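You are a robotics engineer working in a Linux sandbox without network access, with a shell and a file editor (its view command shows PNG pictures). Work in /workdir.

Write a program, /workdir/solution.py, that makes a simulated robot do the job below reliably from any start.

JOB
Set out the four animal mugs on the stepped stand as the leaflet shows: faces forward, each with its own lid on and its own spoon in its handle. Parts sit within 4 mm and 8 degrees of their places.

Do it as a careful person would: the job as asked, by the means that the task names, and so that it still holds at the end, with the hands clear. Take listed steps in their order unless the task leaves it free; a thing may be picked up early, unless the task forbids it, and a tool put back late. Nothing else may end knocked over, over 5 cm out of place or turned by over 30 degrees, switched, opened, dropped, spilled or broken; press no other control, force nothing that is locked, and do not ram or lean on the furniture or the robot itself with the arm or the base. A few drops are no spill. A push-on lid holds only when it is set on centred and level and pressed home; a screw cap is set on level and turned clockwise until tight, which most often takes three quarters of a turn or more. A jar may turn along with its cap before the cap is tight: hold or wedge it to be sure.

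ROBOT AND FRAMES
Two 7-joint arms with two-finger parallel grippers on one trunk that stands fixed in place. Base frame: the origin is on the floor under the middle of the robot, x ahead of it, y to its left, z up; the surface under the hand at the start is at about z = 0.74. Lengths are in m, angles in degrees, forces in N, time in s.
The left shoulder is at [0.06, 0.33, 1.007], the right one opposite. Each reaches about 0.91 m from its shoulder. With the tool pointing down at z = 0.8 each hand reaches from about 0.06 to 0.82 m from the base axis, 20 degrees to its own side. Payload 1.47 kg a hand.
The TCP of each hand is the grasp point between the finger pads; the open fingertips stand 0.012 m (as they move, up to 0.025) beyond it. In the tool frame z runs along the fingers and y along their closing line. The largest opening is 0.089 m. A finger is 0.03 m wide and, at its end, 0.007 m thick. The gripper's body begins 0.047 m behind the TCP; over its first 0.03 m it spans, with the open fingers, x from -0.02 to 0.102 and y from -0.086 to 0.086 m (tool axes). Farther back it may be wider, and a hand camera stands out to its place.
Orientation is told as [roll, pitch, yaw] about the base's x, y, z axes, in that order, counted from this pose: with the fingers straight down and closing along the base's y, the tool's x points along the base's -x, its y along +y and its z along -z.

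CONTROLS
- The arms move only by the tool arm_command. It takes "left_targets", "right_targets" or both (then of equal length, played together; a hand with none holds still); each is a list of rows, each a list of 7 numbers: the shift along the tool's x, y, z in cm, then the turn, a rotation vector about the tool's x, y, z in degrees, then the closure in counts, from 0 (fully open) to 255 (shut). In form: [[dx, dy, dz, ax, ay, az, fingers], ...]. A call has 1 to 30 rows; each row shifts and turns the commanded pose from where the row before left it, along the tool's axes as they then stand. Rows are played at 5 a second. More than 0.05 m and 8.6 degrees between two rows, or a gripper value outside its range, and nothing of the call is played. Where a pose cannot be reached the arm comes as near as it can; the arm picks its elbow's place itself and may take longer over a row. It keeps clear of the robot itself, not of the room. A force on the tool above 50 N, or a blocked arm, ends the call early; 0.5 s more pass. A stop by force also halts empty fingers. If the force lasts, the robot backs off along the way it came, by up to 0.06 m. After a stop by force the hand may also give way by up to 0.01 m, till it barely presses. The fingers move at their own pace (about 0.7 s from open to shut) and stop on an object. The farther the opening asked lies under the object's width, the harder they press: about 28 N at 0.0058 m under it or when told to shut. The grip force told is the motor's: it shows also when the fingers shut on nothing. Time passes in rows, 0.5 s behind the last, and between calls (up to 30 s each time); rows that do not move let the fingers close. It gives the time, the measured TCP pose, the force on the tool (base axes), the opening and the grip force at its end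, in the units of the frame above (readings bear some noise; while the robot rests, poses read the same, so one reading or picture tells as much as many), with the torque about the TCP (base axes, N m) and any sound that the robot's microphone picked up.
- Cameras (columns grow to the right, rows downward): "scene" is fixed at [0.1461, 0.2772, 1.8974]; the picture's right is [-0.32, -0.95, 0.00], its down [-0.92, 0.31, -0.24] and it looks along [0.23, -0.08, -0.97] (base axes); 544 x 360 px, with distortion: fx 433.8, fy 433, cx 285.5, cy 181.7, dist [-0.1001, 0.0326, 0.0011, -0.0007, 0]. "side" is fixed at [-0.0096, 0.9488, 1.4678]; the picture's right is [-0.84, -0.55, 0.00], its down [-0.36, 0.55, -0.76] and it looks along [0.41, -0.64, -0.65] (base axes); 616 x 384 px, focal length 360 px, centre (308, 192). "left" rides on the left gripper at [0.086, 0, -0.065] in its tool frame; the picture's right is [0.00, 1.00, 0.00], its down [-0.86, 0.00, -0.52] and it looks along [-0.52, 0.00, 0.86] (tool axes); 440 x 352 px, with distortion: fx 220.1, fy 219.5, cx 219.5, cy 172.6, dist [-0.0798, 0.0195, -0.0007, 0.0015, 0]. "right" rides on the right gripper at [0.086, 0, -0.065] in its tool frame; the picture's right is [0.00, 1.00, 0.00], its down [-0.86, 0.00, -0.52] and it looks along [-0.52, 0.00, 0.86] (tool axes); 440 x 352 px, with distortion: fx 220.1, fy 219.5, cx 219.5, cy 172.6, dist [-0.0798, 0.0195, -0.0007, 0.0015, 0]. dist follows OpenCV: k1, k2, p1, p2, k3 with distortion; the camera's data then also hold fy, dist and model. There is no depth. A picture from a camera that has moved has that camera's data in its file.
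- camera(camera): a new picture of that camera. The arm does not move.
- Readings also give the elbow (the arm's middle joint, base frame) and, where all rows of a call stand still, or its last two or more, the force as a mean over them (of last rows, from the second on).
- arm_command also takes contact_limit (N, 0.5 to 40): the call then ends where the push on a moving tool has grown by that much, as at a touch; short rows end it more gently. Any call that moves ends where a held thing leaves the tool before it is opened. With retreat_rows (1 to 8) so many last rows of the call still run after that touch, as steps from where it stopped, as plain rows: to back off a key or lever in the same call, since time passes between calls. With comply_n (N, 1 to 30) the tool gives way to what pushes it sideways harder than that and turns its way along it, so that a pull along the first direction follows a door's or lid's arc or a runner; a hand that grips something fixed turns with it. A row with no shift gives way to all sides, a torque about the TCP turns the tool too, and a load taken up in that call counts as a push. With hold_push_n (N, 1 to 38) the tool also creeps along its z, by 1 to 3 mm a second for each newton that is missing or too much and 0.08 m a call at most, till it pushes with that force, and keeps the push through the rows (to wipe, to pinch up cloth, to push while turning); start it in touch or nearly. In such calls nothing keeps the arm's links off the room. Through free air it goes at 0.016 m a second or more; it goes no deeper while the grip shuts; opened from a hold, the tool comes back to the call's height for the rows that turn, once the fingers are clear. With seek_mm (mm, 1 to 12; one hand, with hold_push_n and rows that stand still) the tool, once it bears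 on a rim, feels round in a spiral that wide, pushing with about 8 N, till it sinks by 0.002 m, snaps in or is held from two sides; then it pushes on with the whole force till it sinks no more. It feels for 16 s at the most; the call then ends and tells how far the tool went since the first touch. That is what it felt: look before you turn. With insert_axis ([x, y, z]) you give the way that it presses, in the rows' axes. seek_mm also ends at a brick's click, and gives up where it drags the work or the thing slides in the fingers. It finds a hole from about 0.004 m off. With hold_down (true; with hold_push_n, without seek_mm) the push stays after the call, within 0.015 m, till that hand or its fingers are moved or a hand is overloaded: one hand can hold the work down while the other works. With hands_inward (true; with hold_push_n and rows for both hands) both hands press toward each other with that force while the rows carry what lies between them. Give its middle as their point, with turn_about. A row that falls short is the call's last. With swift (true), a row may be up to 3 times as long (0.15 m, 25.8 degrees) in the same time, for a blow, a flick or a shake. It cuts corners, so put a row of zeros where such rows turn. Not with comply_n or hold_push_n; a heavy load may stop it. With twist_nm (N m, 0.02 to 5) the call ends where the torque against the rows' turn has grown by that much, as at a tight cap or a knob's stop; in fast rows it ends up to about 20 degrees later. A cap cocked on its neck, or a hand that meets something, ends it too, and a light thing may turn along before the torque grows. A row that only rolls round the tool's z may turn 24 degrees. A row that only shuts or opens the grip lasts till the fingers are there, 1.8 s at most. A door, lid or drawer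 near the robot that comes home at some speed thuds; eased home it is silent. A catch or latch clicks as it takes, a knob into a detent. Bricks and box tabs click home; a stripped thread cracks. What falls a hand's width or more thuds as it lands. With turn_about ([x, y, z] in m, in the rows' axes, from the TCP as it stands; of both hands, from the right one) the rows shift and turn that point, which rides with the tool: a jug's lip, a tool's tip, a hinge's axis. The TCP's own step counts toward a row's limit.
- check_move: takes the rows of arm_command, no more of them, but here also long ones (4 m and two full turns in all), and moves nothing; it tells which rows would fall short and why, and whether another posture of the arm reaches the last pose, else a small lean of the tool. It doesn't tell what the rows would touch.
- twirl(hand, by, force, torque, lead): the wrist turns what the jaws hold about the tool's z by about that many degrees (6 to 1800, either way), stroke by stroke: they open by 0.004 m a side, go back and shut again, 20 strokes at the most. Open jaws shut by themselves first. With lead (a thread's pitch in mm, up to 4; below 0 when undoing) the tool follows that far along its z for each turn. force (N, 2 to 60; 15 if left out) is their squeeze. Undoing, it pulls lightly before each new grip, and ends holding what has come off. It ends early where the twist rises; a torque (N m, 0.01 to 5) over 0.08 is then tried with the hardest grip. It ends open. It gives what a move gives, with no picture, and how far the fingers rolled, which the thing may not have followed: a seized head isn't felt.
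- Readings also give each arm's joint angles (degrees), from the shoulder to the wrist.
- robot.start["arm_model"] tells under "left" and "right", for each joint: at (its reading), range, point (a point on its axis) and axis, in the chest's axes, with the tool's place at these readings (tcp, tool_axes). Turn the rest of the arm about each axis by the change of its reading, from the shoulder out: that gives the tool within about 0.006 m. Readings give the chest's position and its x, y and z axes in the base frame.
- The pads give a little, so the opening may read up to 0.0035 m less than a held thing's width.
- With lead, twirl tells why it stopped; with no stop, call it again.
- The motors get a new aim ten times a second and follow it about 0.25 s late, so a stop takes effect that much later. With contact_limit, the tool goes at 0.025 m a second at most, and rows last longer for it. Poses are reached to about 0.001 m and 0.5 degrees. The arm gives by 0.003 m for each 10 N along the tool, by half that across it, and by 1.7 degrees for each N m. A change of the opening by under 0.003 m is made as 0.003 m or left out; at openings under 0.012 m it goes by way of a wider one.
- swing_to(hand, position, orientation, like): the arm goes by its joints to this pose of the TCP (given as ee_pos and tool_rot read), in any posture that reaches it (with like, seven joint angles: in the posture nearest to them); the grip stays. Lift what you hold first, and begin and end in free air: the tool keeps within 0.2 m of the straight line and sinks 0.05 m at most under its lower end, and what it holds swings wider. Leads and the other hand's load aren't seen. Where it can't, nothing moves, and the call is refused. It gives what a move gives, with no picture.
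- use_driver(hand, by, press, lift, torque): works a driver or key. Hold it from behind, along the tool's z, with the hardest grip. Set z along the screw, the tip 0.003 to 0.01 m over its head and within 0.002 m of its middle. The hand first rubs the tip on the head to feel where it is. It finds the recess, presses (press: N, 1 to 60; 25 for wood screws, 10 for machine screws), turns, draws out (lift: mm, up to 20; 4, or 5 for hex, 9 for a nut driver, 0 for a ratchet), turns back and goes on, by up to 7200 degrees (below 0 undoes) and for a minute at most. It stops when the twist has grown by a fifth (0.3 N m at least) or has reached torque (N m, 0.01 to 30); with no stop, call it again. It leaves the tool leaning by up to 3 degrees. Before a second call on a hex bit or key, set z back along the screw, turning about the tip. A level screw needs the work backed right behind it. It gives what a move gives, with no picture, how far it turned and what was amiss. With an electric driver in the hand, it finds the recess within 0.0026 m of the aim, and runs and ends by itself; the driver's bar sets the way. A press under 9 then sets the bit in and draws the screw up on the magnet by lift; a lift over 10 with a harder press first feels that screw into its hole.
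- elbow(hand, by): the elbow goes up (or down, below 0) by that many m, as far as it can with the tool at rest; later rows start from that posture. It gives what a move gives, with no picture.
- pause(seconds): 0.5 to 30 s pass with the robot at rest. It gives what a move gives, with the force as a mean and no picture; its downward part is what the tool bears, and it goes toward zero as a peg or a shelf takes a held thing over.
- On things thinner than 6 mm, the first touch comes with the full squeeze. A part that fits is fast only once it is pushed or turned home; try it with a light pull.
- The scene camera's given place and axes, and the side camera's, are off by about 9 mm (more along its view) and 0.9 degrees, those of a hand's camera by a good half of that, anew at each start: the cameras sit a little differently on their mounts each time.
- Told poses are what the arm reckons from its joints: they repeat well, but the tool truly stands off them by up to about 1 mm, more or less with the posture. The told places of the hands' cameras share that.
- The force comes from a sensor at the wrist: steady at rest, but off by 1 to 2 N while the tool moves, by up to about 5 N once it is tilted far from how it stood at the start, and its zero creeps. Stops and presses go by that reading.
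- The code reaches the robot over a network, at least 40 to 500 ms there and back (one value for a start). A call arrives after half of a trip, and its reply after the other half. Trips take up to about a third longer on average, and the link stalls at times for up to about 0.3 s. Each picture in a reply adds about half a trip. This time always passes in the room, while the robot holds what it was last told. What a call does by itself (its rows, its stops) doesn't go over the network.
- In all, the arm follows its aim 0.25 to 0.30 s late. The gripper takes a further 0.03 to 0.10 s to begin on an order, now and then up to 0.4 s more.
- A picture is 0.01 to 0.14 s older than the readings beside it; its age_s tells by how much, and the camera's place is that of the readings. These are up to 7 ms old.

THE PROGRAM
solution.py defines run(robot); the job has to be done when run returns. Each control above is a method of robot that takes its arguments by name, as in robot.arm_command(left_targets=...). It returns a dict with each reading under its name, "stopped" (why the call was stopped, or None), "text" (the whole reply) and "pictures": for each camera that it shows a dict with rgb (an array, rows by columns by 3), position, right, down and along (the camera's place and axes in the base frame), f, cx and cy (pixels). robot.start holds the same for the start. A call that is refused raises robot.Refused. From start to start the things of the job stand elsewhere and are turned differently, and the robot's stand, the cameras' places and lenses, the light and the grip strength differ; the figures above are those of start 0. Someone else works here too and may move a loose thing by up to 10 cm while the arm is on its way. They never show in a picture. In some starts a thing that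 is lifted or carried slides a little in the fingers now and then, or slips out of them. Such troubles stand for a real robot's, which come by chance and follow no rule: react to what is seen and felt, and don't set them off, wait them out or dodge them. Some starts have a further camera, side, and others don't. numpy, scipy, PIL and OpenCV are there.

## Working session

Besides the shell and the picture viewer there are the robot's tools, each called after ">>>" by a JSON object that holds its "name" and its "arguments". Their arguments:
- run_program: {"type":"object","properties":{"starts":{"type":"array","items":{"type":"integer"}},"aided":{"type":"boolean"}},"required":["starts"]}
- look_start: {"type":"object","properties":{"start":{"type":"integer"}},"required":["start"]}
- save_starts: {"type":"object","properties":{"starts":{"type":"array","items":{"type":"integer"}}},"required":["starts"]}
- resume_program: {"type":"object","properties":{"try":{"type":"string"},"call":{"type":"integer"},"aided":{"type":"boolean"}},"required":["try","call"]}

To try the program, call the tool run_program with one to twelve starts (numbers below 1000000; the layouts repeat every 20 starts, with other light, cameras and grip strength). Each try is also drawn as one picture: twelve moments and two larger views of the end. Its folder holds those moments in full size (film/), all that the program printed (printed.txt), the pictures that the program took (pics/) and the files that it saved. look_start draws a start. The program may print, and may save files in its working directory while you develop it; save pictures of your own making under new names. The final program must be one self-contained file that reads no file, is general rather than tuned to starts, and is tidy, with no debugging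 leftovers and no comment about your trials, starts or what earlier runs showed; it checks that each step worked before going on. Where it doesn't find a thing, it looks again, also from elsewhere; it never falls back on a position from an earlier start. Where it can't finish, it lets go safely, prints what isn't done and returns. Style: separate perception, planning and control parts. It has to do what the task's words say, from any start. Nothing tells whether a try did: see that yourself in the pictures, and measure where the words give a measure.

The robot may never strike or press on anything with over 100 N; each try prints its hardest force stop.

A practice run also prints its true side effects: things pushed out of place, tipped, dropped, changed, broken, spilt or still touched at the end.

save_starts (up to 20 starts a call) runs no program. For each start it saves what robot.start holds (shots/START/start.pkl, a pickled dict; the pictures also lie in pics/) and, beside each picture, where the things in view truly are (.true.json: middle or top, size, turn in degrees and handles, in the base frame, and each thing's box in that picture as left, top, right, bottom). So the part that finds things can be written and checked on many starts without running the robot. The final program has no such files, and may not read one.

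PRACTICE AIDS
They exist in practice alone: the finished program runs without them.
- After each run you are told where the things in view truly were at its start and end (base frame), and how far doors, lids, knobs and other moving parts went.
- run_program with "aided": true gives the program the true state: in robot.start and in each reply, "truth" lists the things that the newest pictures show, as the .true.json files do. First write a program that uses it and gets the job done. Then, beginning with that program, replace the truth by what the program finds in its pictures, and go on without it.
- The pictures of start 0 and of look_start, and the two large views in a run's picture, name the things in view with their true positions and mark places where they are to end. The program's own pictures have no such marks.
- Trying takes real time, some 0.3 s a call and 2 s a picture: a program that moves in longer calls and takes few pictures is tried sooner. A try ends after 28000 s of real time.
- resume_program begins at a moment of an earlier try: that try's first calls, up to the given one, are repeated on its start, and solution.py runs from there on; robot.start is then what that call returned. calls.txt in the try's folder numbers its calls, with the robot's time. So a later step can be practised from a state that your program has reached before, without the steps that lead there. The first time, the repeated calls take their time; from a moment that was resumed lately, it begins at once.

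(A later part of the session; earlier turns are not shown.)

View /workdir/runs/024_start342/film.png

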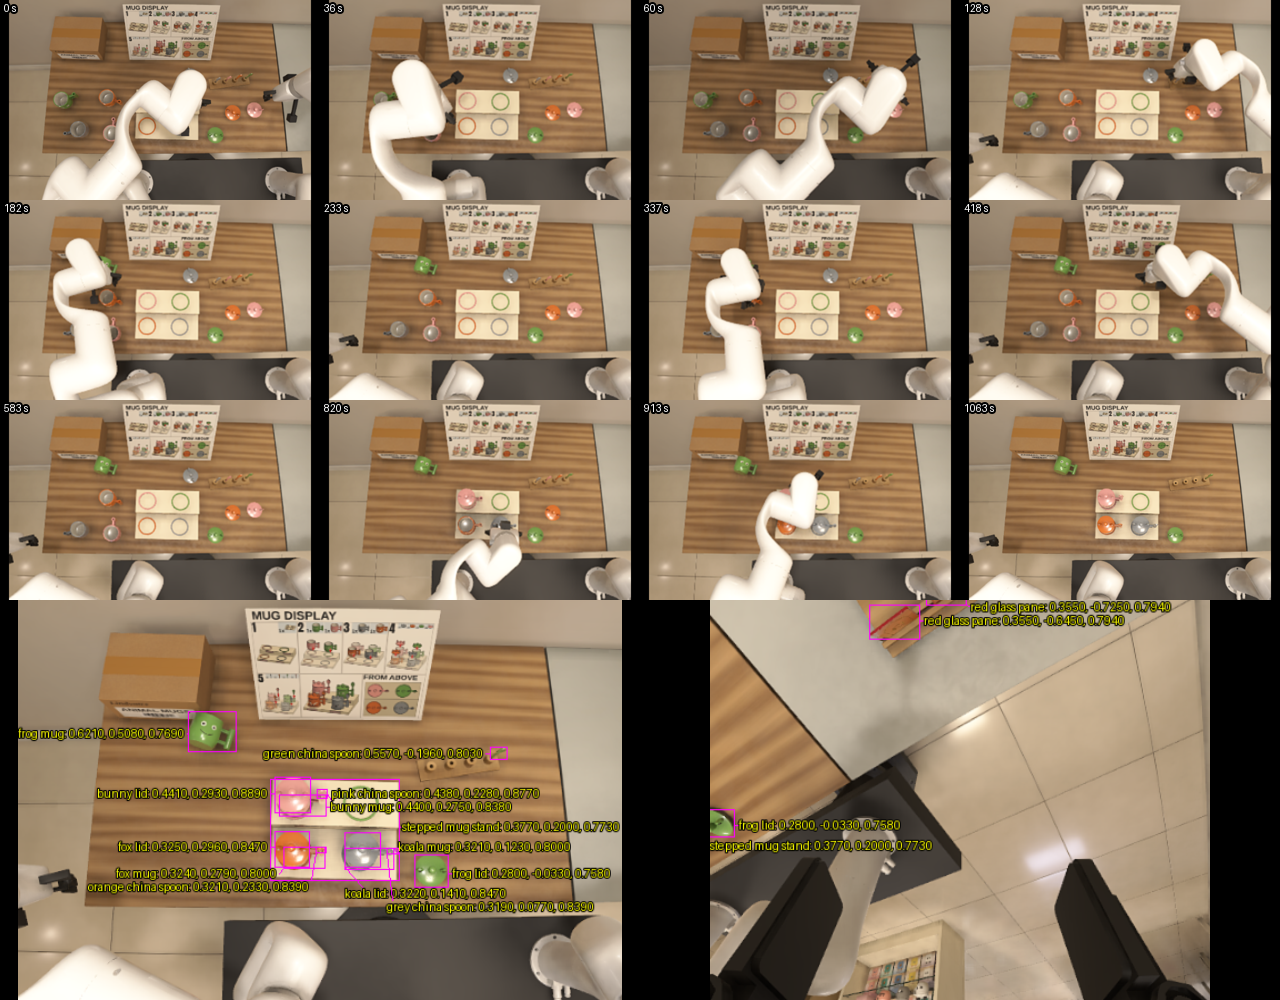

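```bash
cd /workdir && wc -l src/*.py && cat src/a_geometry.py && cat build.sh
```

```text
  293 src/a_geometry.py
  723 src/b_perception.py
  350 src/c_planning.py
  116 src/d_control.py
  450 src/e_job.py
 1932 total
"""Set out four animal mugs, with their lids and spoons, on the stepped stand.

Parts: geometry (poses, shapes, the display), perception (models fitted to the
hand cameras' pictures), planning (reach, clearance, grasps), control (the
hands) and the job that ties them together. Units are metres and radians.
"""
import collections
import contextlib
import functools
import itertools
from dataclasses import dataclass, field

import cv2
import numpy as np
from scipy.ndimage import gaussian_filter1d
from scipy.optimize import linear_sum_assignment
from scipy.spatial import ConvexHull
from scipy.spatial.transform import Rotation

# =============================================================================
# Geometry
# =============================================================================

DEG = np.pi / 180
UP = np.array([0.0, 0.0, 1.0])


def shift(x=0.0, y=0.0, z=0.0):
    pose = np.eye(4)
    pose[:3, 3] = x, y, z
    return pose


def turn(x=0.0, y=0.0, z=0.0):
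    """The pose that turns by the given rotation vector."""
    pose = np.eye(4)
    pose[:3, :3] = cv2.Rodrigues(np.array([x, y, z], float))[0]
    return pose


def upright(x, y, z, yaw):
    return shift(x, y, z) @ turn(z=yaw)


def nudge(step):
    """The pose of a six-vector: shift, then rotation vector."""
    return shift(*step[:3]) @ turn(*step[3:])


def inverse(pose):
    return np.linalg.inv(pose)


def carry(pose, points):
    """Points given in the frame of a pose (or of a stack of poses), in its parent frame."""
    return points @ np.swapaxes(pose[..., :3, :3], -1, -2) + (
        pose[..., None, :3, 3] if np.ndim(points) > 1 else pose[..., :3, 3])


def rotvec_of(pose):
    return Rotation.from_matrix(pose[..., :3, :3]).as_rotvec()


def yaw_of(pose):
    return np.arctan2(pose[1, 0] - pose[0, 1], pose[0, 0] + pose[1, 1])


def tilt_of(pose):
    return np.arccos(np.clip(pose[2, 2], -1, 1))


def apart(a, b):
    """Distance and angle between two poses."""
    between = inverse(a) @ b
    return np.linalg.norm(between[:3, 3]), np.linalg.norm(rotvec_of(between))


def level_error(goal, pose, arm=0.0):
    """How far a pose is off a goal sideways, at its origin or at the end of an arm along its x."""
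    points = np.array([[0, 0, 0], [arm, 0, 0]])
    return np.linalg.norm((carry(inverse(goal) @ pose, points) - points)[:, :2], axis=1).max()


def blend(a, b, fractions):
    """Poses on the straight way from a to b."""
    axis = rotvec_of(inverse(a) @ b)
    return np.array([shift(*(f * (b - a)[:3, 3])) @ a @ turn(*(f * axis)) for f in fractions])


def wrap(angle):
    return (angle + np.pi) % (2 * np.pi) - np.pi


def unit(vectors):
    return vectors / np.maximum(np.linalg.norm(vectors, axis=-1, keepdims=True), 1e-12)


def grid(*axes):
    return np.stack(np.meshgrid(*axes, indexing="ij"), -1).reshape(-1, len(axes))


def circle(x, y, z, radius, count):
    angles = np.arange(count) * 2 * np.pi / count
    return np.c_[x + radius * np.cos(angles), y + radius * np.sin(angles), np.full(count, z)]


# A part's frame has its origin under its middle, x to the viewer's right (where
# the handle is) and its face toward -y. The stand's frame is laid out alike.
TABLE = 0.74
PART_KINDS = ("mug", "lid", "spoon")
ANIMALS = ("frog", "bunny", "koala", "fox")  # in the leaflet's order: upper step first
LOW_STEP, HIGH_STEP = 0.024, 0.062
RINGS = {"bunny": (-0.095, 0.060, HIGH_STEP), "frog": (0.060, 0.060, HIGH_STEP),
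         "fox": (-0.095, -0.055, LOW_STEP), "koala": (0.060, -0.055, LOW_STEP)}
RING_RADII = (0.036, 0.0425)
STAND_HALF, RISER = (0.1498, 0.1148), 0.0052  # the riser is where the upper step begins
STEP_EDGES = (0.0225, 0.0606)  # the heights at which the steps' bevelled edges show
MUG_HEIGHT, MUG_RADIUS, MUG_BORE = 0.072, 0.037, 0.033
TUBE_X, TUBE_TOP, TUBE_RADIUS, TUBE_BORE = 0.064, 0.068, 0.0085, 0.0042
LID_RADIUS, LID_EDGE, LID_SEAT = 0.039, 0.0107, 0.065
KNOB_RADIUS, KNOB_TOP = 0.0085, 0.037
SPOON_LENGTH, SPOON_SEAT, SPOON_LEAN = 0.110, 0.020, 1.7 * DEG  # it leans so in the block
LAID = shift(0, -SPOON_LENGTH / 2, 0.0035) @ turn(x=-90 * DEG)  # a spoon, in the frame that it has while it lies
SOCKET_FLOOR, SOCKET_TOP, SOCKETS = 0.008, 0.036, (-0.078, -0.026, 0.026, 0.078)
LEAFLET_SIZE, LEAFLET_LEAN = (0.42, 0.305), 29.8 * DEG
CARTON_SIZE = (0.26, 0.17, 0.12)
NEAT = 0.5  # the share of the allowed error up to which a part is left as it is


def slab(x, y, z, rounding=0.0, frame=np.eye(4)):
    """A solid over the given spans whose upright edges are rounded."""
    spans = np.array([x, y, z], float)
    return frame @ shift(*spans.mean(1)), np.diff(spans)[:, 0] / 2, rounding


def drum(radius, z, x=0.0):
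    return slab((x - radius, x + radius), (-radius, radius), z, radius)


SOLIDS = {
    "mug": [drum(MUG_RADIUS, (0, MUG_HEIGHT)),
            slab((0.03, TUBE_X + TUBE_RADIUS), (-TUBE_RADIUS, TUBE_RADIUS), (0.01, TUBE_TOP), 0.008)],
    "lid": [drum(LID_RADIUS, (0.006, 0.015)), drum(KNOB_RADIUS, (0, KNOB_TOP)),
            slab((0.02, 0.04), (-0.005, 0.005), (0.012, 0.042), 0.004),
            slab((-0.04, -0.02), (-0.005, 0.005), (0.012, 0.042), 0.004)],
    "spoon": [drum(0.0035, (0, 0.08)), slab((-0.012, 0.012), (-0.004, 0.004), (0.075, SPOON_LENGTH))],
    "stand": [slab((-0.15, 0.15), (-0.115, 0.115), (0, LOW_STEP)),
              slab((-0.15, 0.15), (0.005, 0.115), (0, HIGH_STEP))],
    "block": [slab((-0.105, 0.105), (-0.028, 0.028), (0, 0.014)),
              slab((-0.09, 0.09), (-0.012, 0.012), (0, SOCKET_TOP), 0.012)],
    "leaflet": [slab((-0.215, 0.215), (-0.005, 0.2), (0, LEAFLET_SIZE[1]), 0, turn(x=-LEAFLET_LEAN))],
    "carton": [slab((-0.135, 0.135), (0, CARTON_SIZE[1]), (0, CARTON_SIZE[2]))],
    "arm base": [drum(0.075, (-0.27, -0.06)), drum(0.12, (-0.06, 0.3))],
}
SOLIDS["lying spoon"] = [(LAID @ frame, half, rounding) for frame, half, rounding in SOLIDS["spoon"]]


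def clearance(points, things, table=True):
    """For each set of points (the last but one axis), its distance from the things and the table."""
    gap = np.minimum(points[..., 2] - TABLE if table else np.ones(points.shape[:-1]), 0.06)
    for thing in things:
        for frame, half, rounding in SOLIDS[thing.kind]:
            pose = thing.pose @ frame
            near = ((points - pose[:3, 3]) ** 2).sum(-1) < (np.linalg.norm(half) + 0.06) ** 2
            over = np.abs((points[near] - pose[:3, 3]) @ pose[:3, :3]) - half
            flat = over[:, :2] + rounding
            flat = np.linalg.norm(np.maximum(flat, 0), axis=1) + np.minimum(flat.max(1), 0) - rounding
            both = np.c_[flat, over[:, 2]]
            gap[near] = np.minimum(gap[near], np.linalg.norm(np.maximum(both, 0), axis=1)
                                   + np.minimum(both.max(1), 0))
    return gap.min(-1)


@dataclass(eq=False)
class Thing:
    kind: str
    animal: str = None
    pose: np.ndarray = None  # None while its place is unknown

    def __str__(self):
        return f"{self.animal} {self.kind}" if self.animal else self.kind


class World:
    """What is known of the things on the table."""

    def __init__(self, shoulders):
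        self.shoulders = np.array(shoulders)
        self.parts = [Thing(kind, animal) for kind in PART_KINDS for animal in ANIMALS]
        self.stand, self.block = Thing("stand"), Thing("block")
        self.leaflet, self.carton = Thing("leaflet"), Thing("carton")
        self.things = self.parts + [self.stand, self.block, self.leaflet, self.carton]
        self.things += [Thing("lying spoon", animal) for animal in ANIMALS]  # stands in for a spoon that has fallen
        self.things += [Thing("arm base", pose=shift(*shoulder)) for shoulder in shoulders]

    def part(self, kind, animal):
        return next(t for t in self.things if (t.kind, t.animal) == (kind, animal))

    def known(self, without=()):
        return [t for t in self.things if t.pose is not None and t not in without]

    def missing(self):
        """The things whose place is unknown. A spoon's is known if it stands or lies somewhere."""
        spoons = {t.animal for t in self.known() if "spoon" in t.kind}
        return [t for t in self.things if t.pose is None and not ("spoon" in t.kind and t.animal in spoons)]

    def base_of(self, part):
        """The thing that a part is set on."""
        return self.stand if part.kind == "mug" else self.part("mug", part.animal)

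    def goal_of(self, part):
        seat = {"mug": RINGS[part.animal], "lid": (0, 0, LID_SEAT), "spoon": (TUBE_X, 0, SPOON_SEAT)}
        return self.base_of(part).pose @ shift(*seat[part.kind])

    def misfit(self, part):
        """How far a part is from its place, as a share of what is allowed; a mug's handle counts too."""
        if part.pose is None or self.base_of(part).pose is None:
            return np.inf
        goal = self.goal_of(part)
        off = np.hypot(level_error(goal, part.pose, TUBE_X * (part.kind == "mug")), (part.pose - goal)[2, 3])
        return max(off / 0.004, abs(yaw_of(inverse(goal) @ part.pose)) / (8 * DEG))

    def support(self, part, pose):
        """The thing on or in which a part at a pose rests; None for the table."""
        for thing in self.known([part]):
            if thing.kind in ("mug", "block", "stand") and thing.kind != part.kind and clearance(
                    pose[None, :3, 3], [thing], table=False) < 0.006:
                return thing
        return None

    def on_display(self, thing):
        """Whether a thing rests on the stand, or on a mug that does."""
        holder = self.support(thing, thing.pose) if thing.animal else None
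        return holder is not None and (holder is self.stand or self.on_display(holder))

    def riders(self, thing):
        return [p for p in self.parts if p.pose is not None and self.support(p, p.pose) is thing]

    def empty_handles(self):
        """The poses that a spoon would have in the handles that hold none."""
        return [mug.pose @ shift(TUBE_X, 0, SPOON_SEAT) for mug in self.known()
                if mug.kind == "mug" and all(rider.kind != "spoon" for rider in self.riders(mug))]

    def empty_sockets(self):
        """The poses that a spoon would have in the block's sockets that hold none."""
        seats = [self.block.pose @ shift(x, 0, SOCKET_FLOOR) for x in SOCKETS if self.block.pose is not None]
        return [seat for seat in seats if all(apart(seat, spoon.pose)[0] > 0.02 for spoon in self.riders(self.block))]

    def move(self, thing, pose):
        """Corrects the pose of a thing, together with what rests on it."""
        for rider in self.riders(thing):
            self.move(rider, pose @ inverse(thing.pose) @ rider.pose)
        thing.pose = pose


class Setback(Exception):
    """A step did not work out; the job looks again and makes a new plan."""


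class Refusal(Setback):
    """The robot refused a move, so nothing moved."""


class Astray(Setback):
    """A thing does not seem to be where it was believed to be; it is to be sought near there, or near a pose."""

    def __init__(self, thing, near=None):
        super().__init__(f"the {thing} is not where it was")
        self.thing, self.spot = thing, (thing.pose if near is None else near)[:2, 3]


# The hand. FINGERS_DOWN is the tool's orientation at roll, pitch and yaw zero.
FINGERS_DOWN = np.diag([-1.0, 1.0, -1.0, 1.0])
CAMERA_TILT = 31.1 * DEG
CAMERA_ON_TOOL = shift(0.086, 0, -0.065) @ turn(y=-CAMERA_TILT) @ turn(z=90 * DEG)
WIDE_OPEN = 0.0889
ARM_REACH = 0.8  # over the table, from a shoulder


def tip_reach(opening):
    """How far the fingertips stand beyond the TCP; they swing out as they close."""
    return np.sqrt(0.055 ** 2 - (0.035465 - (WIDE_OPEN - opening) / 2) ** 2) - 0.030039


# A finger's cross-section: outward from its pad and along the tool from its tip.
FINGER_OUTLINE = [(0, 0), (0.007, 0), (0, -0.012), (0.008, -0.012), (0, -0.024), (0.011, -0.024), (0, -0.037),
                  (0.014, -0.035), (0.023, -0.043), (0.032, -0.051), (0.042, -0.059), (0.042, -0.075),
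                  (0.016, -0.055)]


def finger_points(opening, side, section=FINGER_OUTLINE):
    return np.array([(x, side * (opening / 2 + y), tip_reach(opening) + z)
                     for y, z in section for x in (-0.015, -0.005, 0.005, 0.015)])
#!/bin/bash
cd /workdir
cat src/a_geometry.py src/b_perception.py src/c_planning.py src/d_control.py src/e_job.py > final.py
if [ "$1" = final ]; then cp final.py solution.py; else cat final.py truthworld.py dev_wrap.py $2 > solution.py; fi
python -m py_compile solution.py && wc -l solution.py
```

```bash
cd /workdir && sed -n 1,380p src/b_perception.py
```

```text
# =============================================================================
# Perception
# =============================================================================

def ramp(values, low, high):
    return np.clip((values - low) / (high - low), 0, 1)


def sample(image, pixels):
    """The image's values at an array of rows of pixel positions; zero outside it."""
    return cv2.remap(image, pixels.astype(np.float32), None, cv2.INTER_LINEAR)


class Camera:
    """What a hand camera's pictures share: how it sits on its mount, and its colour cast."""

    def __init__(self):
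        self.mount = np.eye(4)
        self.calibrated = False
        self.wood = None  # the table's chroma


class View:
    """A picture without lens distortion, with maps of its tints and edges."""
    BORDER = 16

    def __init__(self, camera, picture, tool, opening):
        self.camera = camera
        self.told = shift(*picture["position"])
        axes = np.array([picture["right"], picture["down"], picture["along"]]).T
        self.told[:3, :3] = Rotation.from_matrix(axes).as_matrix()
        self.focal = picture["f"]
        self.centre = np.array([picture["cx"], picture["cy"]]) + self.BORDER
        lens = [[picture["f"], 0, picture["cx"]], [0, picture.get("fy", picture["f"]), picture["cy"]], [0, 0, 1]]
        self.lens = np.array([[self.focal, 0, self.centre[0]], [0, self.focal, self.centre[1]], [0, 0, 1]])
        rows, columns = picture["rgb"].shape[:2]
        u, v = cv2.initUndistortRectifyMap(np.array(lens), np.array(picture.get("dist", np.zeros(5))), None, self.lens,
                                           (columns + 2 * self.BORDER, rows + 2 * self.BORDER), cv2.CV_32FC1)
        self.rgb = cv2.remap(picture["rgb"].astype(np.float32), u, v, cv2.INTER_CUBIC,
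                             borderMode=cv2.BORDER_REPLICATE).clip(0, 255)
        framed = (u > 2) & (u < columns - 3) & (v > 2) & (v < 0.915 * rows)
        self.free = (framed & ~self.fingers(tool, opening)).astype(np.float32)
        self.legible = self.free * ramp(self.rgb.max(2), 254, 244).clip(0.03, 1)  # clipped colours mislead
        self.tints = self.find_tints()
        self.grain = self.find_grain()

    @property
    def pose(self):
        return self.told @ self.camera.mount

    def pixels(self, seen):
        """Where points given in the camera's frame show."""
        return self.centre + self.focal * seen[..., :2] / np.maximum(seen[..., 2:], 1e-3)

    def project(self, points):
        return self.pixels(carry(inverse(self.pose), points))

    def level(self, height):
        """The homography from x and y on a level plane to the picture."""
        return self.lens @ (inverse(self.pose) @ shift(z=height))[:3, [0, 1, 3]]

    def cover(self, clouds, margin=0):
        """Mask of the picture within the hulls of clouds of points in the camera's frame."""
        mask = np.zeros(self.rgb.shape[:2], np.uint8)
        for seen in clouds:
            if (seen[:, 2] > 0.005).any():
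                hull = cv2.convexHull(self.pixels(seen).clip(-4000, 4000).round().astype(np.int32))
                cv2.fillConvexPoly(mask, hull, 1)
        return cv2.dilate(mask, cv2.getStructuringElement(cv2.MORPH_ELLIPSE, (2 * margin + 1,) * 2)) > 0

    def silhouette(self, things, margin=0):
        return self.cover([carry(inverse(self.pose) @ thing.pose, piece.points)
                           for thing in things for piece in shape_of(thing.kind, thing.animal).pieces], margin)

    def fingers(self, tool, opening):
        to_camera = inverse(self.pose) @ tool
        links = [finger_points(opening, side, outline) for side in (-1, 1)
                 for outline in (FINGER_OUTLINE[:8], FINGER_OUTLINE[6:])]
        return self.cover([carry(to_camera, link) for link in links], 4 if self.camera.calibrated else 18)

    def find_tints(self):
        """How much each pixel looks like each glaze, pale or wooden, judged against the table's colour."""
        logs = np.log(cv2.GaussianBlur(self.rgb, (0, 0), 0.8) + 4)
        chroma = logs[..., :2] - logs[..., 1:]
        if self.camera.wood is None:
            on_table = self.project(grid(np.arange(0.25, 0.7, 0.01), np.arange(-0.3, 0.75, 0.01), [TABLE]))[None]
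            found = sample(chroma, on_table)[sample(self.legible, on_table) > 0.9]
            found = found[found.sum(1) > np.percentile(found.sum(1), 40)]
            found = found[::1 + len(found) // 600]
            alike = np.linalg.norm(found[:, None] - found, axis=2) < 0.05
            self.camera.wood = found[alike[np.argmax(alike.sum(1))]].mean(0)
        chroma -= self.camera.wood - (0.24, 0.32)  # now zero for white
        warm, red = chroma @ np.float32([0.6, 0.8]), chroma @ np.float32([0.8, -0.6])
        lit = ramp(self.rgb.max(2), 18, 36)
        pale = ramp(warm, 0.30, 0.16) * ramp(np.abs(red), 0.16, 0.08) * lit
        return {"frog": ramp(-red, 0.12, 0.3) * lit, "fox": ramp(warm, 0.53, 0.68) * ramp(red, -0.1, 0) * lit,
                "bunny": ramp(red, 0.08, 0.17) * ramp(warm, 0.5, 0.38) * lit,
                "koala": pale * ramp(warm, 0.14, 0.02), "pale": pale,
                "wood": ramp(np.abs(warm - 0.4), 0.22, 0.14) * ramp(np.abs(red), 0.14, 0.08) * lit}

    def find_grain(self):
        """The direction of the edges as a double-angle vector, whose length tells how clear they are."""
        smooth = cv2.GaussianBlur(self.rgb, (0, 0), 0.8)
        scale = 8 * (cv2.GaussianBlur(smooth, (0, 0), 2) + 20)
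        du, dv = cv2.Sobel(smooth, -1, 1, 0) / scale, cv2.Sobel(smooth, -1, 0, 1) / scale
        tensor = cv2.GaussianBlur(np.dstack([(du * du).sum(2), (dv * dv).sum(2), (du * dv).sum(2)]), (0, 0), 0.9)
        uu, vv, uv = np.moveaxis(tensor, 2, 0)
        return np.dstack([uu - vv, 2 * uv]) * (self.free / (uu + vv + 0.06 ** 2))[..., None]

    def edges(self, pixels, normals, reach):
        """How far along each normal the nearest clear edge lies, and how clear it is."""
        steps = np.arange(-reach - 3, reach + 3.1, 0.5)
        profile = sample(self.rgb, pixels[:, None] + steps[:, None] * normals[:, None])
        slope = 2 * gaussian_filter1d(profile, 1.4, axis=1, order=1) / (profile.mean(1, keepdims=True) + 20)
        slope, steps = np.linalg.norm(slope, axis=2)[:, 4:-4], steps[4:-4]
        left, middle, right = slope[:, :-2], slope[:, 1:-1], slope[:, 2:]
        peaks = middle * ((middle >= left) & (middle > right))
        best = np.arange(len(pixels)), np.argmax(peaks * np.exp(-(steps[1:-1] / reach) ** 2), axis=1)
        bend = np.minimum(left - 2 * middle + right, -1e-9)[best]
        return steps[1:-1][best[1]] + (0.25 * (left - right)[best] / bend).clip(-0.5, 0.5), peaks[best]


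# --- Models of the things, and their outlines in a view ----------------------

class Piece:
    """A convex piece of a thing's shape."""

    def __init__(self, *clouds):
        self.points = np.vstack(clouds)
        self.planes = np.unique(ConvexHull(self.points).equations.round(5), axis=0)
        self.centre = (self.points.min(0) + self.points.max(0)) / 2
        self.radius = np.linalg.norm(self.points - self.centre, axis=1).max()

    def hides(self, points, eye, slack):
        """Which points lie behind or in this piece, made smaller by `slack`, as seen from the eye."""
        hidden = np.linalg.norm(np.cross(unit(points - eye), self.centre - eye), axis=1) < self.radius - slack
        if hidden.any():
            start = points[hidden] @ self.planes[:, :3].T + self.planes[:, 3] + slack
            end = self.planes[:, :3] @ eye + self.planes[:, 3] + slack
            crossing = start / np.where(start == end, 1e-12, start - end)
            enters = np.where(start > 0, np.where(end > 0, np.inf, crossing), 0).max(1)
            hidden[hidden] = enters < np.where(end > 0, crossing, 1).min(1, where=start <= 0, initial=1)
        return hidden


@dataclass
class Shape:
    pieces: list
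    creases: list = field(default_factory=list)  # closed loops that show as edges inside the silhouette


def lathe(*levels, x=0.0):
    """A round piece from pairs of height and radius."""
    return Piece(*[circle(x, 0, z, r, 48 if r > 0.02 else 20) for z, r in levels])


def loft(levels, side=1):
    """A piece from level ellipses, in millimetres: height, middle's x, half width and half depth."""
    return Piece(*[(circle(0, 0, 0, 1, 16) * (a, b, 1) + (side * x, 0, z)) / 1000 for z, x, a, b in levels])


def box(x, y, z, frame=np.eye(4)):
    return Piece(carry(frame, grid(x, y, z)))


def rectangle(x, y, z):
    return grid(x, y, [z])[[0, 1, 3, 2]]


EARS = {
    "bunny": [(14, 27.7, 5.1, 2.3), (22.3, 29.1, 6.2, 3.5), (28.2, 29.7, 6.8, 3.7), (37.5, 31.2, 4, 2.2),
              (43.6, 32.4, 2, 1.1)],
    "frog": [(12.8, 27.9, 6.9, 3.1), (19.6, 28.2, 9.3, 5), (24.8, 28.6, 6.6, 3.6), (28.8, 29.5, 3.6, 2)],
    "fox": [(12.8, 27, 11.1, 5.3), (24.6, 28.6, 7.4, 3.6), (35.1, 31.3, 1, 0.4)],
    "koala": [(13.2, 28.3, 8.1, 4), (21.5, 28.8, 11.2, 6.1), (28.7, 29, 8.7, 4.2), (33.9, 30.2, 4.8, 2.7)],
}
SPOON_BOWL = [(72, 0, 3.3, 2), (81, 0, 9, 3.8), (90, 0, 11.7, 3.8), (101, 0, 9.3, 3), (109.3, 0, 3.2, 1)]


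@functools.lru_cache(maxsize=None)
def shape_of(kind, animal):
    if kind == "mug":
        return Shape([lathe((0, 0.032), (0.010, 0.036), (0.03, 0.0378), (MUG_HEIGHT, MUG_RADIUS)),
                      lathe((0.0105, TUBE_RADIUS), (TUBE_TOP, TUBE_RADIUS), x=TUBE_X)],
                     [circle(0, 0, MUG_HEIGHT, MUG_RADIUS, 48), circle(0, 0, MUG_HEIGHT, MUG_BORE, 48),
                      circle(TUBE_X, 0, TUBE_TOP, TUBE_RADIUS, 20), circle(TUBE_X, 0, 0.0658, TUBE_BORE, 20)])
    if kind == "mouth":
        return Shape([lathe((TUBE_TOP - 0.002, TUBE_RADIUS), (TUBE_TOP, TUBE_RADIUS), x=TUBE_X)],
                     shape_of("mug", animal).creases[3:])
    if kind == "filled handle":
        mug, spoon = shape_of("mug", animal), shape_of("spoon", animal)
        return Shape(mug.pieces[1:] + [Piece(piece.points + (TUBE_X, 0, SPOON_SEAT)) for piece in spoon.pieces],
                     mug.creases[2:])
    if kind == "lid":
        return Shape([lathe((LID_EDGE - 0.0005, LID_RADIUS), (LID_EDGE, LID_RADIUS), (0.018, 0.012)),
                      lathe((0.016, 0.008), (0.0337, 0.0088), (KNOB_TOP - 0.001, 0.004)),
                      loft(EARS[animal], 1), loft(EARS[animal], -1)])
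    if kind == "spoon":
        return Shape([lathe((0, 0.0032), (0.075, 0.0033)), loft(SPOON_BOWL)])
    if kind == "lying spoon":
        return Shape([Piece(carry(LAID, piece.points)) for piece in shape_of("spoon", animal).pieces])
    if kind == "stand":
        (x, y), (low, high) = STAND_HALF, STEP_EDGES
        return Shape([box((-x, x), (-y, 0.01), (0, low)), box((-x, x), (RISER, y), (0, high))],
                     [rectangle((-x, x), (-y, y), low), rectangle((-x, x), (RISER, y), high)]
                     + [circle(u, v, z + 0.0003, r, 48) for u, v, z in RINGS.values() for r in RING_RADII])
    if kind == "block":
        return Shape([box((-0.1045, 0.1045), (-0.0275, 0.0275), (0, SOCKET_FLOOR))]
                     + [lathe((0.007, 0.012), (SOCKET_TOP, 0.012), x=x) for x in SOCKETS],
                     [circle(x, 0, SOCKET_TOP, r, 20) for x in SOCKETS for r in (0.005, 0.012)])
    if kind == "leaflet":
        width, height = LEAFLET_SIZE
        return Shape([box((-width / 2, width / 2), (0, 0.002), (0, height), turn(x=-LEAFLET_LEAN))])
    if kind == "carton":
        width, depth, height = CARTON_SIZE
        return Shape([box((-width / 2, width / 2), (0, depth), (0, height))])
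    return Shape([])


def hidden_by(things, points, eye, slack):
    """Which of the points the things hide from the eye."""
    hidden = np.zeros(len(points), bool)
    for thing in things:
        pieces = shape_of(thing.kind, thing.animal).pieces
        if thing.animal and not (
                np.linalg.norm(np.cross(unit(points - eye), thing.pose[:3, 3] - eye), axis=1) < 0.12).any():
            continue
        to_thing = inverse(thing.pose)
        local, local_eye = carry(to_thing, points), carry(to_thing, eye)
        for piece in pieces:
            hidden |= piece.hides(local, local_eye, slack)
    return hidden


def outline(view, thing, others=(), spacing=2.5):
    """Points (in the thing's frame) on the edges that it shows in a view, and their normals in the picture."""
    shape, to_camera = shape_of(thing.kind, thing.animal), inverse(view.pose) @ thing.pose
    loops = list(shape.creases)
    for piece in shape.pieces:
        pixels = view.pixels(carry(to_camera, piece.points)).astype(np.float32)
        loops.append(piece.points[cv2.convexHull(pixels, returnPoints=False)[:, 0]])
    starts, ends = np.vstack(loops), np.vstack([np.roll(loop, -1, 0) for loop in loops])
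    seen = carry(to_camera, np.stack([starts, ends]))
    ways = np.diff(view.pixels(seen), axis=0)[0] * (seen[..., 2].min(0) > 0.03)[:, None]
    travelled = np.r_[0, np.cumsum(np.linalg.norm(ways, axis=1))]
    spacing *= 1 if thing.animal else 2
    at = np.interp(np.arange(spacing / 2, travelled[-1], spacing), travelled, np.arange(len(travelled)))
    index = at.astype(int)
    points = starts[index] + (at - index)[:, None] * (ends - starts)[index]
    normals = unit(ways[index]) @ [[0, -1], [1, 0]]
    good = np.zeros(len(points), bool)
    if len(points):
        good = sample(view.free, view.pixels(carry(to_camera, points))[None])[0] > 0.99
    if good.any():
        creased = index[good, None] < sum(map(len, shape.creases))
        placed, eye = carry(thing.pose, points[good] + 0.0025 * UP * creased), view.pose[:3, 3]
        good[good] = ~(hidden_by([thing], placed, eye, 0.0003)
                       | hidden_by([t for t in others if t is not thing], placed, eye, -0.0005))
    return points[good], normals[good]


# --- Fitting models to edges -------------------------------------------------

def edge_scores(views, thing, others, offsets):
    """How well the pictures' edges run along the thing's outline, for each shift of the thing."""
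    total, count = np.zeros(len(offsets)), 0
    for view in views:
        points, normals = outline(view, thing, others)
        if len(points):
            grain = sample(view.grain, view.project(carry(thing.pose, points) + offsets[:, None]))
            total += (grain * np.c_[normals[:, 0] ** 2 - normals[:, 1] ** 2, 2 * normals.prod(1)]).sum((1, 2))
            count += len(points)
    return total / (count + 20)


def spread(span, step):
    return np.arange(-round(span / step), round(span / step) + 1) * step


def align(views, thing, others, offsets, turns):
    """Shifts the thing by one of the offsets, and turns it by so many degrees, to where it matches best.

    Where the turns lie around the believed one, a wider turn has to match a little better.
    """
    toll = 0.002 if min(turns) < 0 else 0
    start, found = thing.pose, []
    for angle in turns:
        thing.pose = start @ turn(z=angle * DEG)
        scores = edge_scores(views, thing, others, offsets)
        found.append((scores.max() - toll * abs(angle), shift(*offsets[scores.argmax()]) @ thing.pose))
    thing.pose = max(found, key=lambda pair: pair[0])[1]


# How far a pose may be off, as shifts along and turns about the thing's own axes.
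STANDING = np.array([0.01, 0.01, 1e-5, 1e-5, 1e-5, 20 * DEG])
UNTURNED = np.array([0.002, 0.002, 1e-5, 1e-5, 1e-5, 1e-5])
NUDGED = np.array([0.002, 0.0003, 1e-5, 1e-5, 1e-5, 3 * DEG])
HELD = np.array([0.002, 0.002, 0.004, 1.5 * DEG, 1.5 * DEG, 5 * DEG])
HELD_EDGE_ON = np.array([1e-5, 0.001, 0.003, 1 * DEG, 1e-5, 1e-5])
MOUNT_PLAY = np.array([0.005, 0.005, 0.005, 0.6 * DEG, 0.6 * DEG, 0.6 * DEG])


def fit(views, doubts, others=(), cameras=(), reaches=(2.5, 2, 1.5, 1.5), pivot=np.zeros(3)):
    """Refines the poses of things, and the mounts of the given cameras, on the edges in the views.

    `doubts` tells for each thing how far its pose may be off, as a shift and a turn about the pivot.
    """
    unknowns = list(doubts) + list(cameras)
    anchors = [thing.pose @ shift(*pivot) for thing in doubts] + [camera.mount for camera in cameras]
    stiffness = np.concatenate(list(doubts.values()) + [MOUNT_PLAY] * len(cameras)) ** -2.0
    state = np.zeros((len(unknowns), 6))
    for reach in reaches:
        matches = []
        for view, thing in itertools.product(views, doubts):
            points, normals = outline(view, thing, others)
            if len(points) > 5:
                pixels = view.project(carry(thing.pose, points))
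                offsets, strengths = view.edges(pixels, normals, reach)
                matches.append((view, thing, points, normals, (pixels * normals).sum(1) + offsets,
                                ramp(strengths, 0.02, 0.15)))
        for _ in range(5):
            normal, pull = np.diag(stiffness), -stiffness * state.ravel()
            for view, thing, points, normals, targets, weights in matches:
                to_camera = inverse(view.pose) @ thing.pose
                seen = carry(to_camera, points)
                errors = (view.pixels(seen) * normals).sum(1) - targets
                slopes = np.c_[normals, -(normals * seen[:, :2]).sum(1) / seen[:, 2]] * view.focal / seen[:, 2:]
                own = slopes @ to_camera[:3, :3]
                rates = np.zeros((len(points), len(unknowns), 6))
                rates[:, unknowns.index(thing)] = np.c_[own, np.cross(points - pivot, own)]
                if view.camera in cameras:
                    rates[:, unknowns.index(view.camera)] = -np.c_[slopes, np.cross(seen, slopes)]
                rates = rates.reshape(len(points), -1)
                weighted = rates.T * weights / (1 + (errors / (0.35 * reach)) ** 2)
                normal += weighted @ rates
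                pull -= weighted @ errors
            state += np.linalg.solve(normal, pull).reshape(-1, 6)
            for unknown, anchor, step in zip(unknowns, anchors, state):
                if unknown in cameras:
                    unknown.mount = anchor @ nudge(step)
                else:
                    unknown.pose = anchor @ nudge(step) @ shift(*-pivot)


# --- Finding things by their tints -------------------------------------------

def disc(x, y, z, radius):
    return np.vstack([circle(x, y, z, radius * share, count) for share, count in ((0.35, 5), (0.7, 10), (1, 15))])


def strip(x, y, z):
    """Points on a level patch over the given spans."""
    return grid(*(np.linspace(low, high, 1 + int((high - low) / 0.008)) for low, high in (x, y)), [z])


def template_of(kind, animal):
    """What a thing looks like: level groups of points, each with a tint and its weight for or against."""
    if kind == "mug":
        return [(animal, 0.5, circle(0, 0, MUG_HEIGHT, 0.035, 32)), (animal, 0.3, circle(0, 0, 0.04, 0.037, 32)),
                (animal, 0.4, circle(TUBE_X, 0, TUBE_TOP, 0.006, 8)), ("pale", 0.4, disc(0, 0, MUG_HEIGHT, 0.024)),
                (animal, -0.4, disc(0, 0, MUG_HEIGHT, 0.024)), (animal, -0.6, circle(0, 0, 0.06, 0.058, 32)[3:-2])]
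    if kind == "lid":
        return [(animal, 1.0, disc(0, 0, 0.013, 0.033)), (animal, -1.0, circle(0, 0, LID_EDGE, 0.048, 32))]
    tint = "pale" if animal == "koala" else animal  # a thin grey stem blurs into the wood behind it
    if kind == "lying spoon":
        return [(tint, 0.7, strip((0, 0), (-0.05, 0.02), 0.004)), (tint, 0.6, disc(0, 0.036, 0.004, 0.009)),
                (tint, -0.9, grid((-0.014, 0.014), np.arange(-0.05, 0.02, 0.008), [0.004])),
                (tint, -0.6, circle(0, 0.036, 0.004, 0.026, 16))]
    if kind == "spoon":
        return ([(tint, 0.2, np.array([[0, 0, z]])) for z in (0.045, 0.06, 0.075, 0.087, 0.1)]
                + [(tint, -0.4, circle(0, 0, z, 0.022, 12)) for z in (0.06, 0.087)])
    if kind == "stand":
        (x, y), (low, high) = STAND_HALF, STEP_EDGES
        around = strip((-x - 0.02, x + 0.02), (-y - 0.02, y + 0.02), 0.04)
        return ([(animal, 0.3, circle(*RINGS[animal], 0.039, 32)) for animal in ANIMALS if animal != "koala"]
                + [("pale", 0.5, strip((-x, x), (0, y), high)), ("pale", 0.5, strip((-x, x), (-y, 0), low)),
                   ("pale", -1.0, around[(np.abs(around[:, :2]) > (x + 0.008, y + 0.008)).any(1)])])
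    if kind == "leaflet":
```

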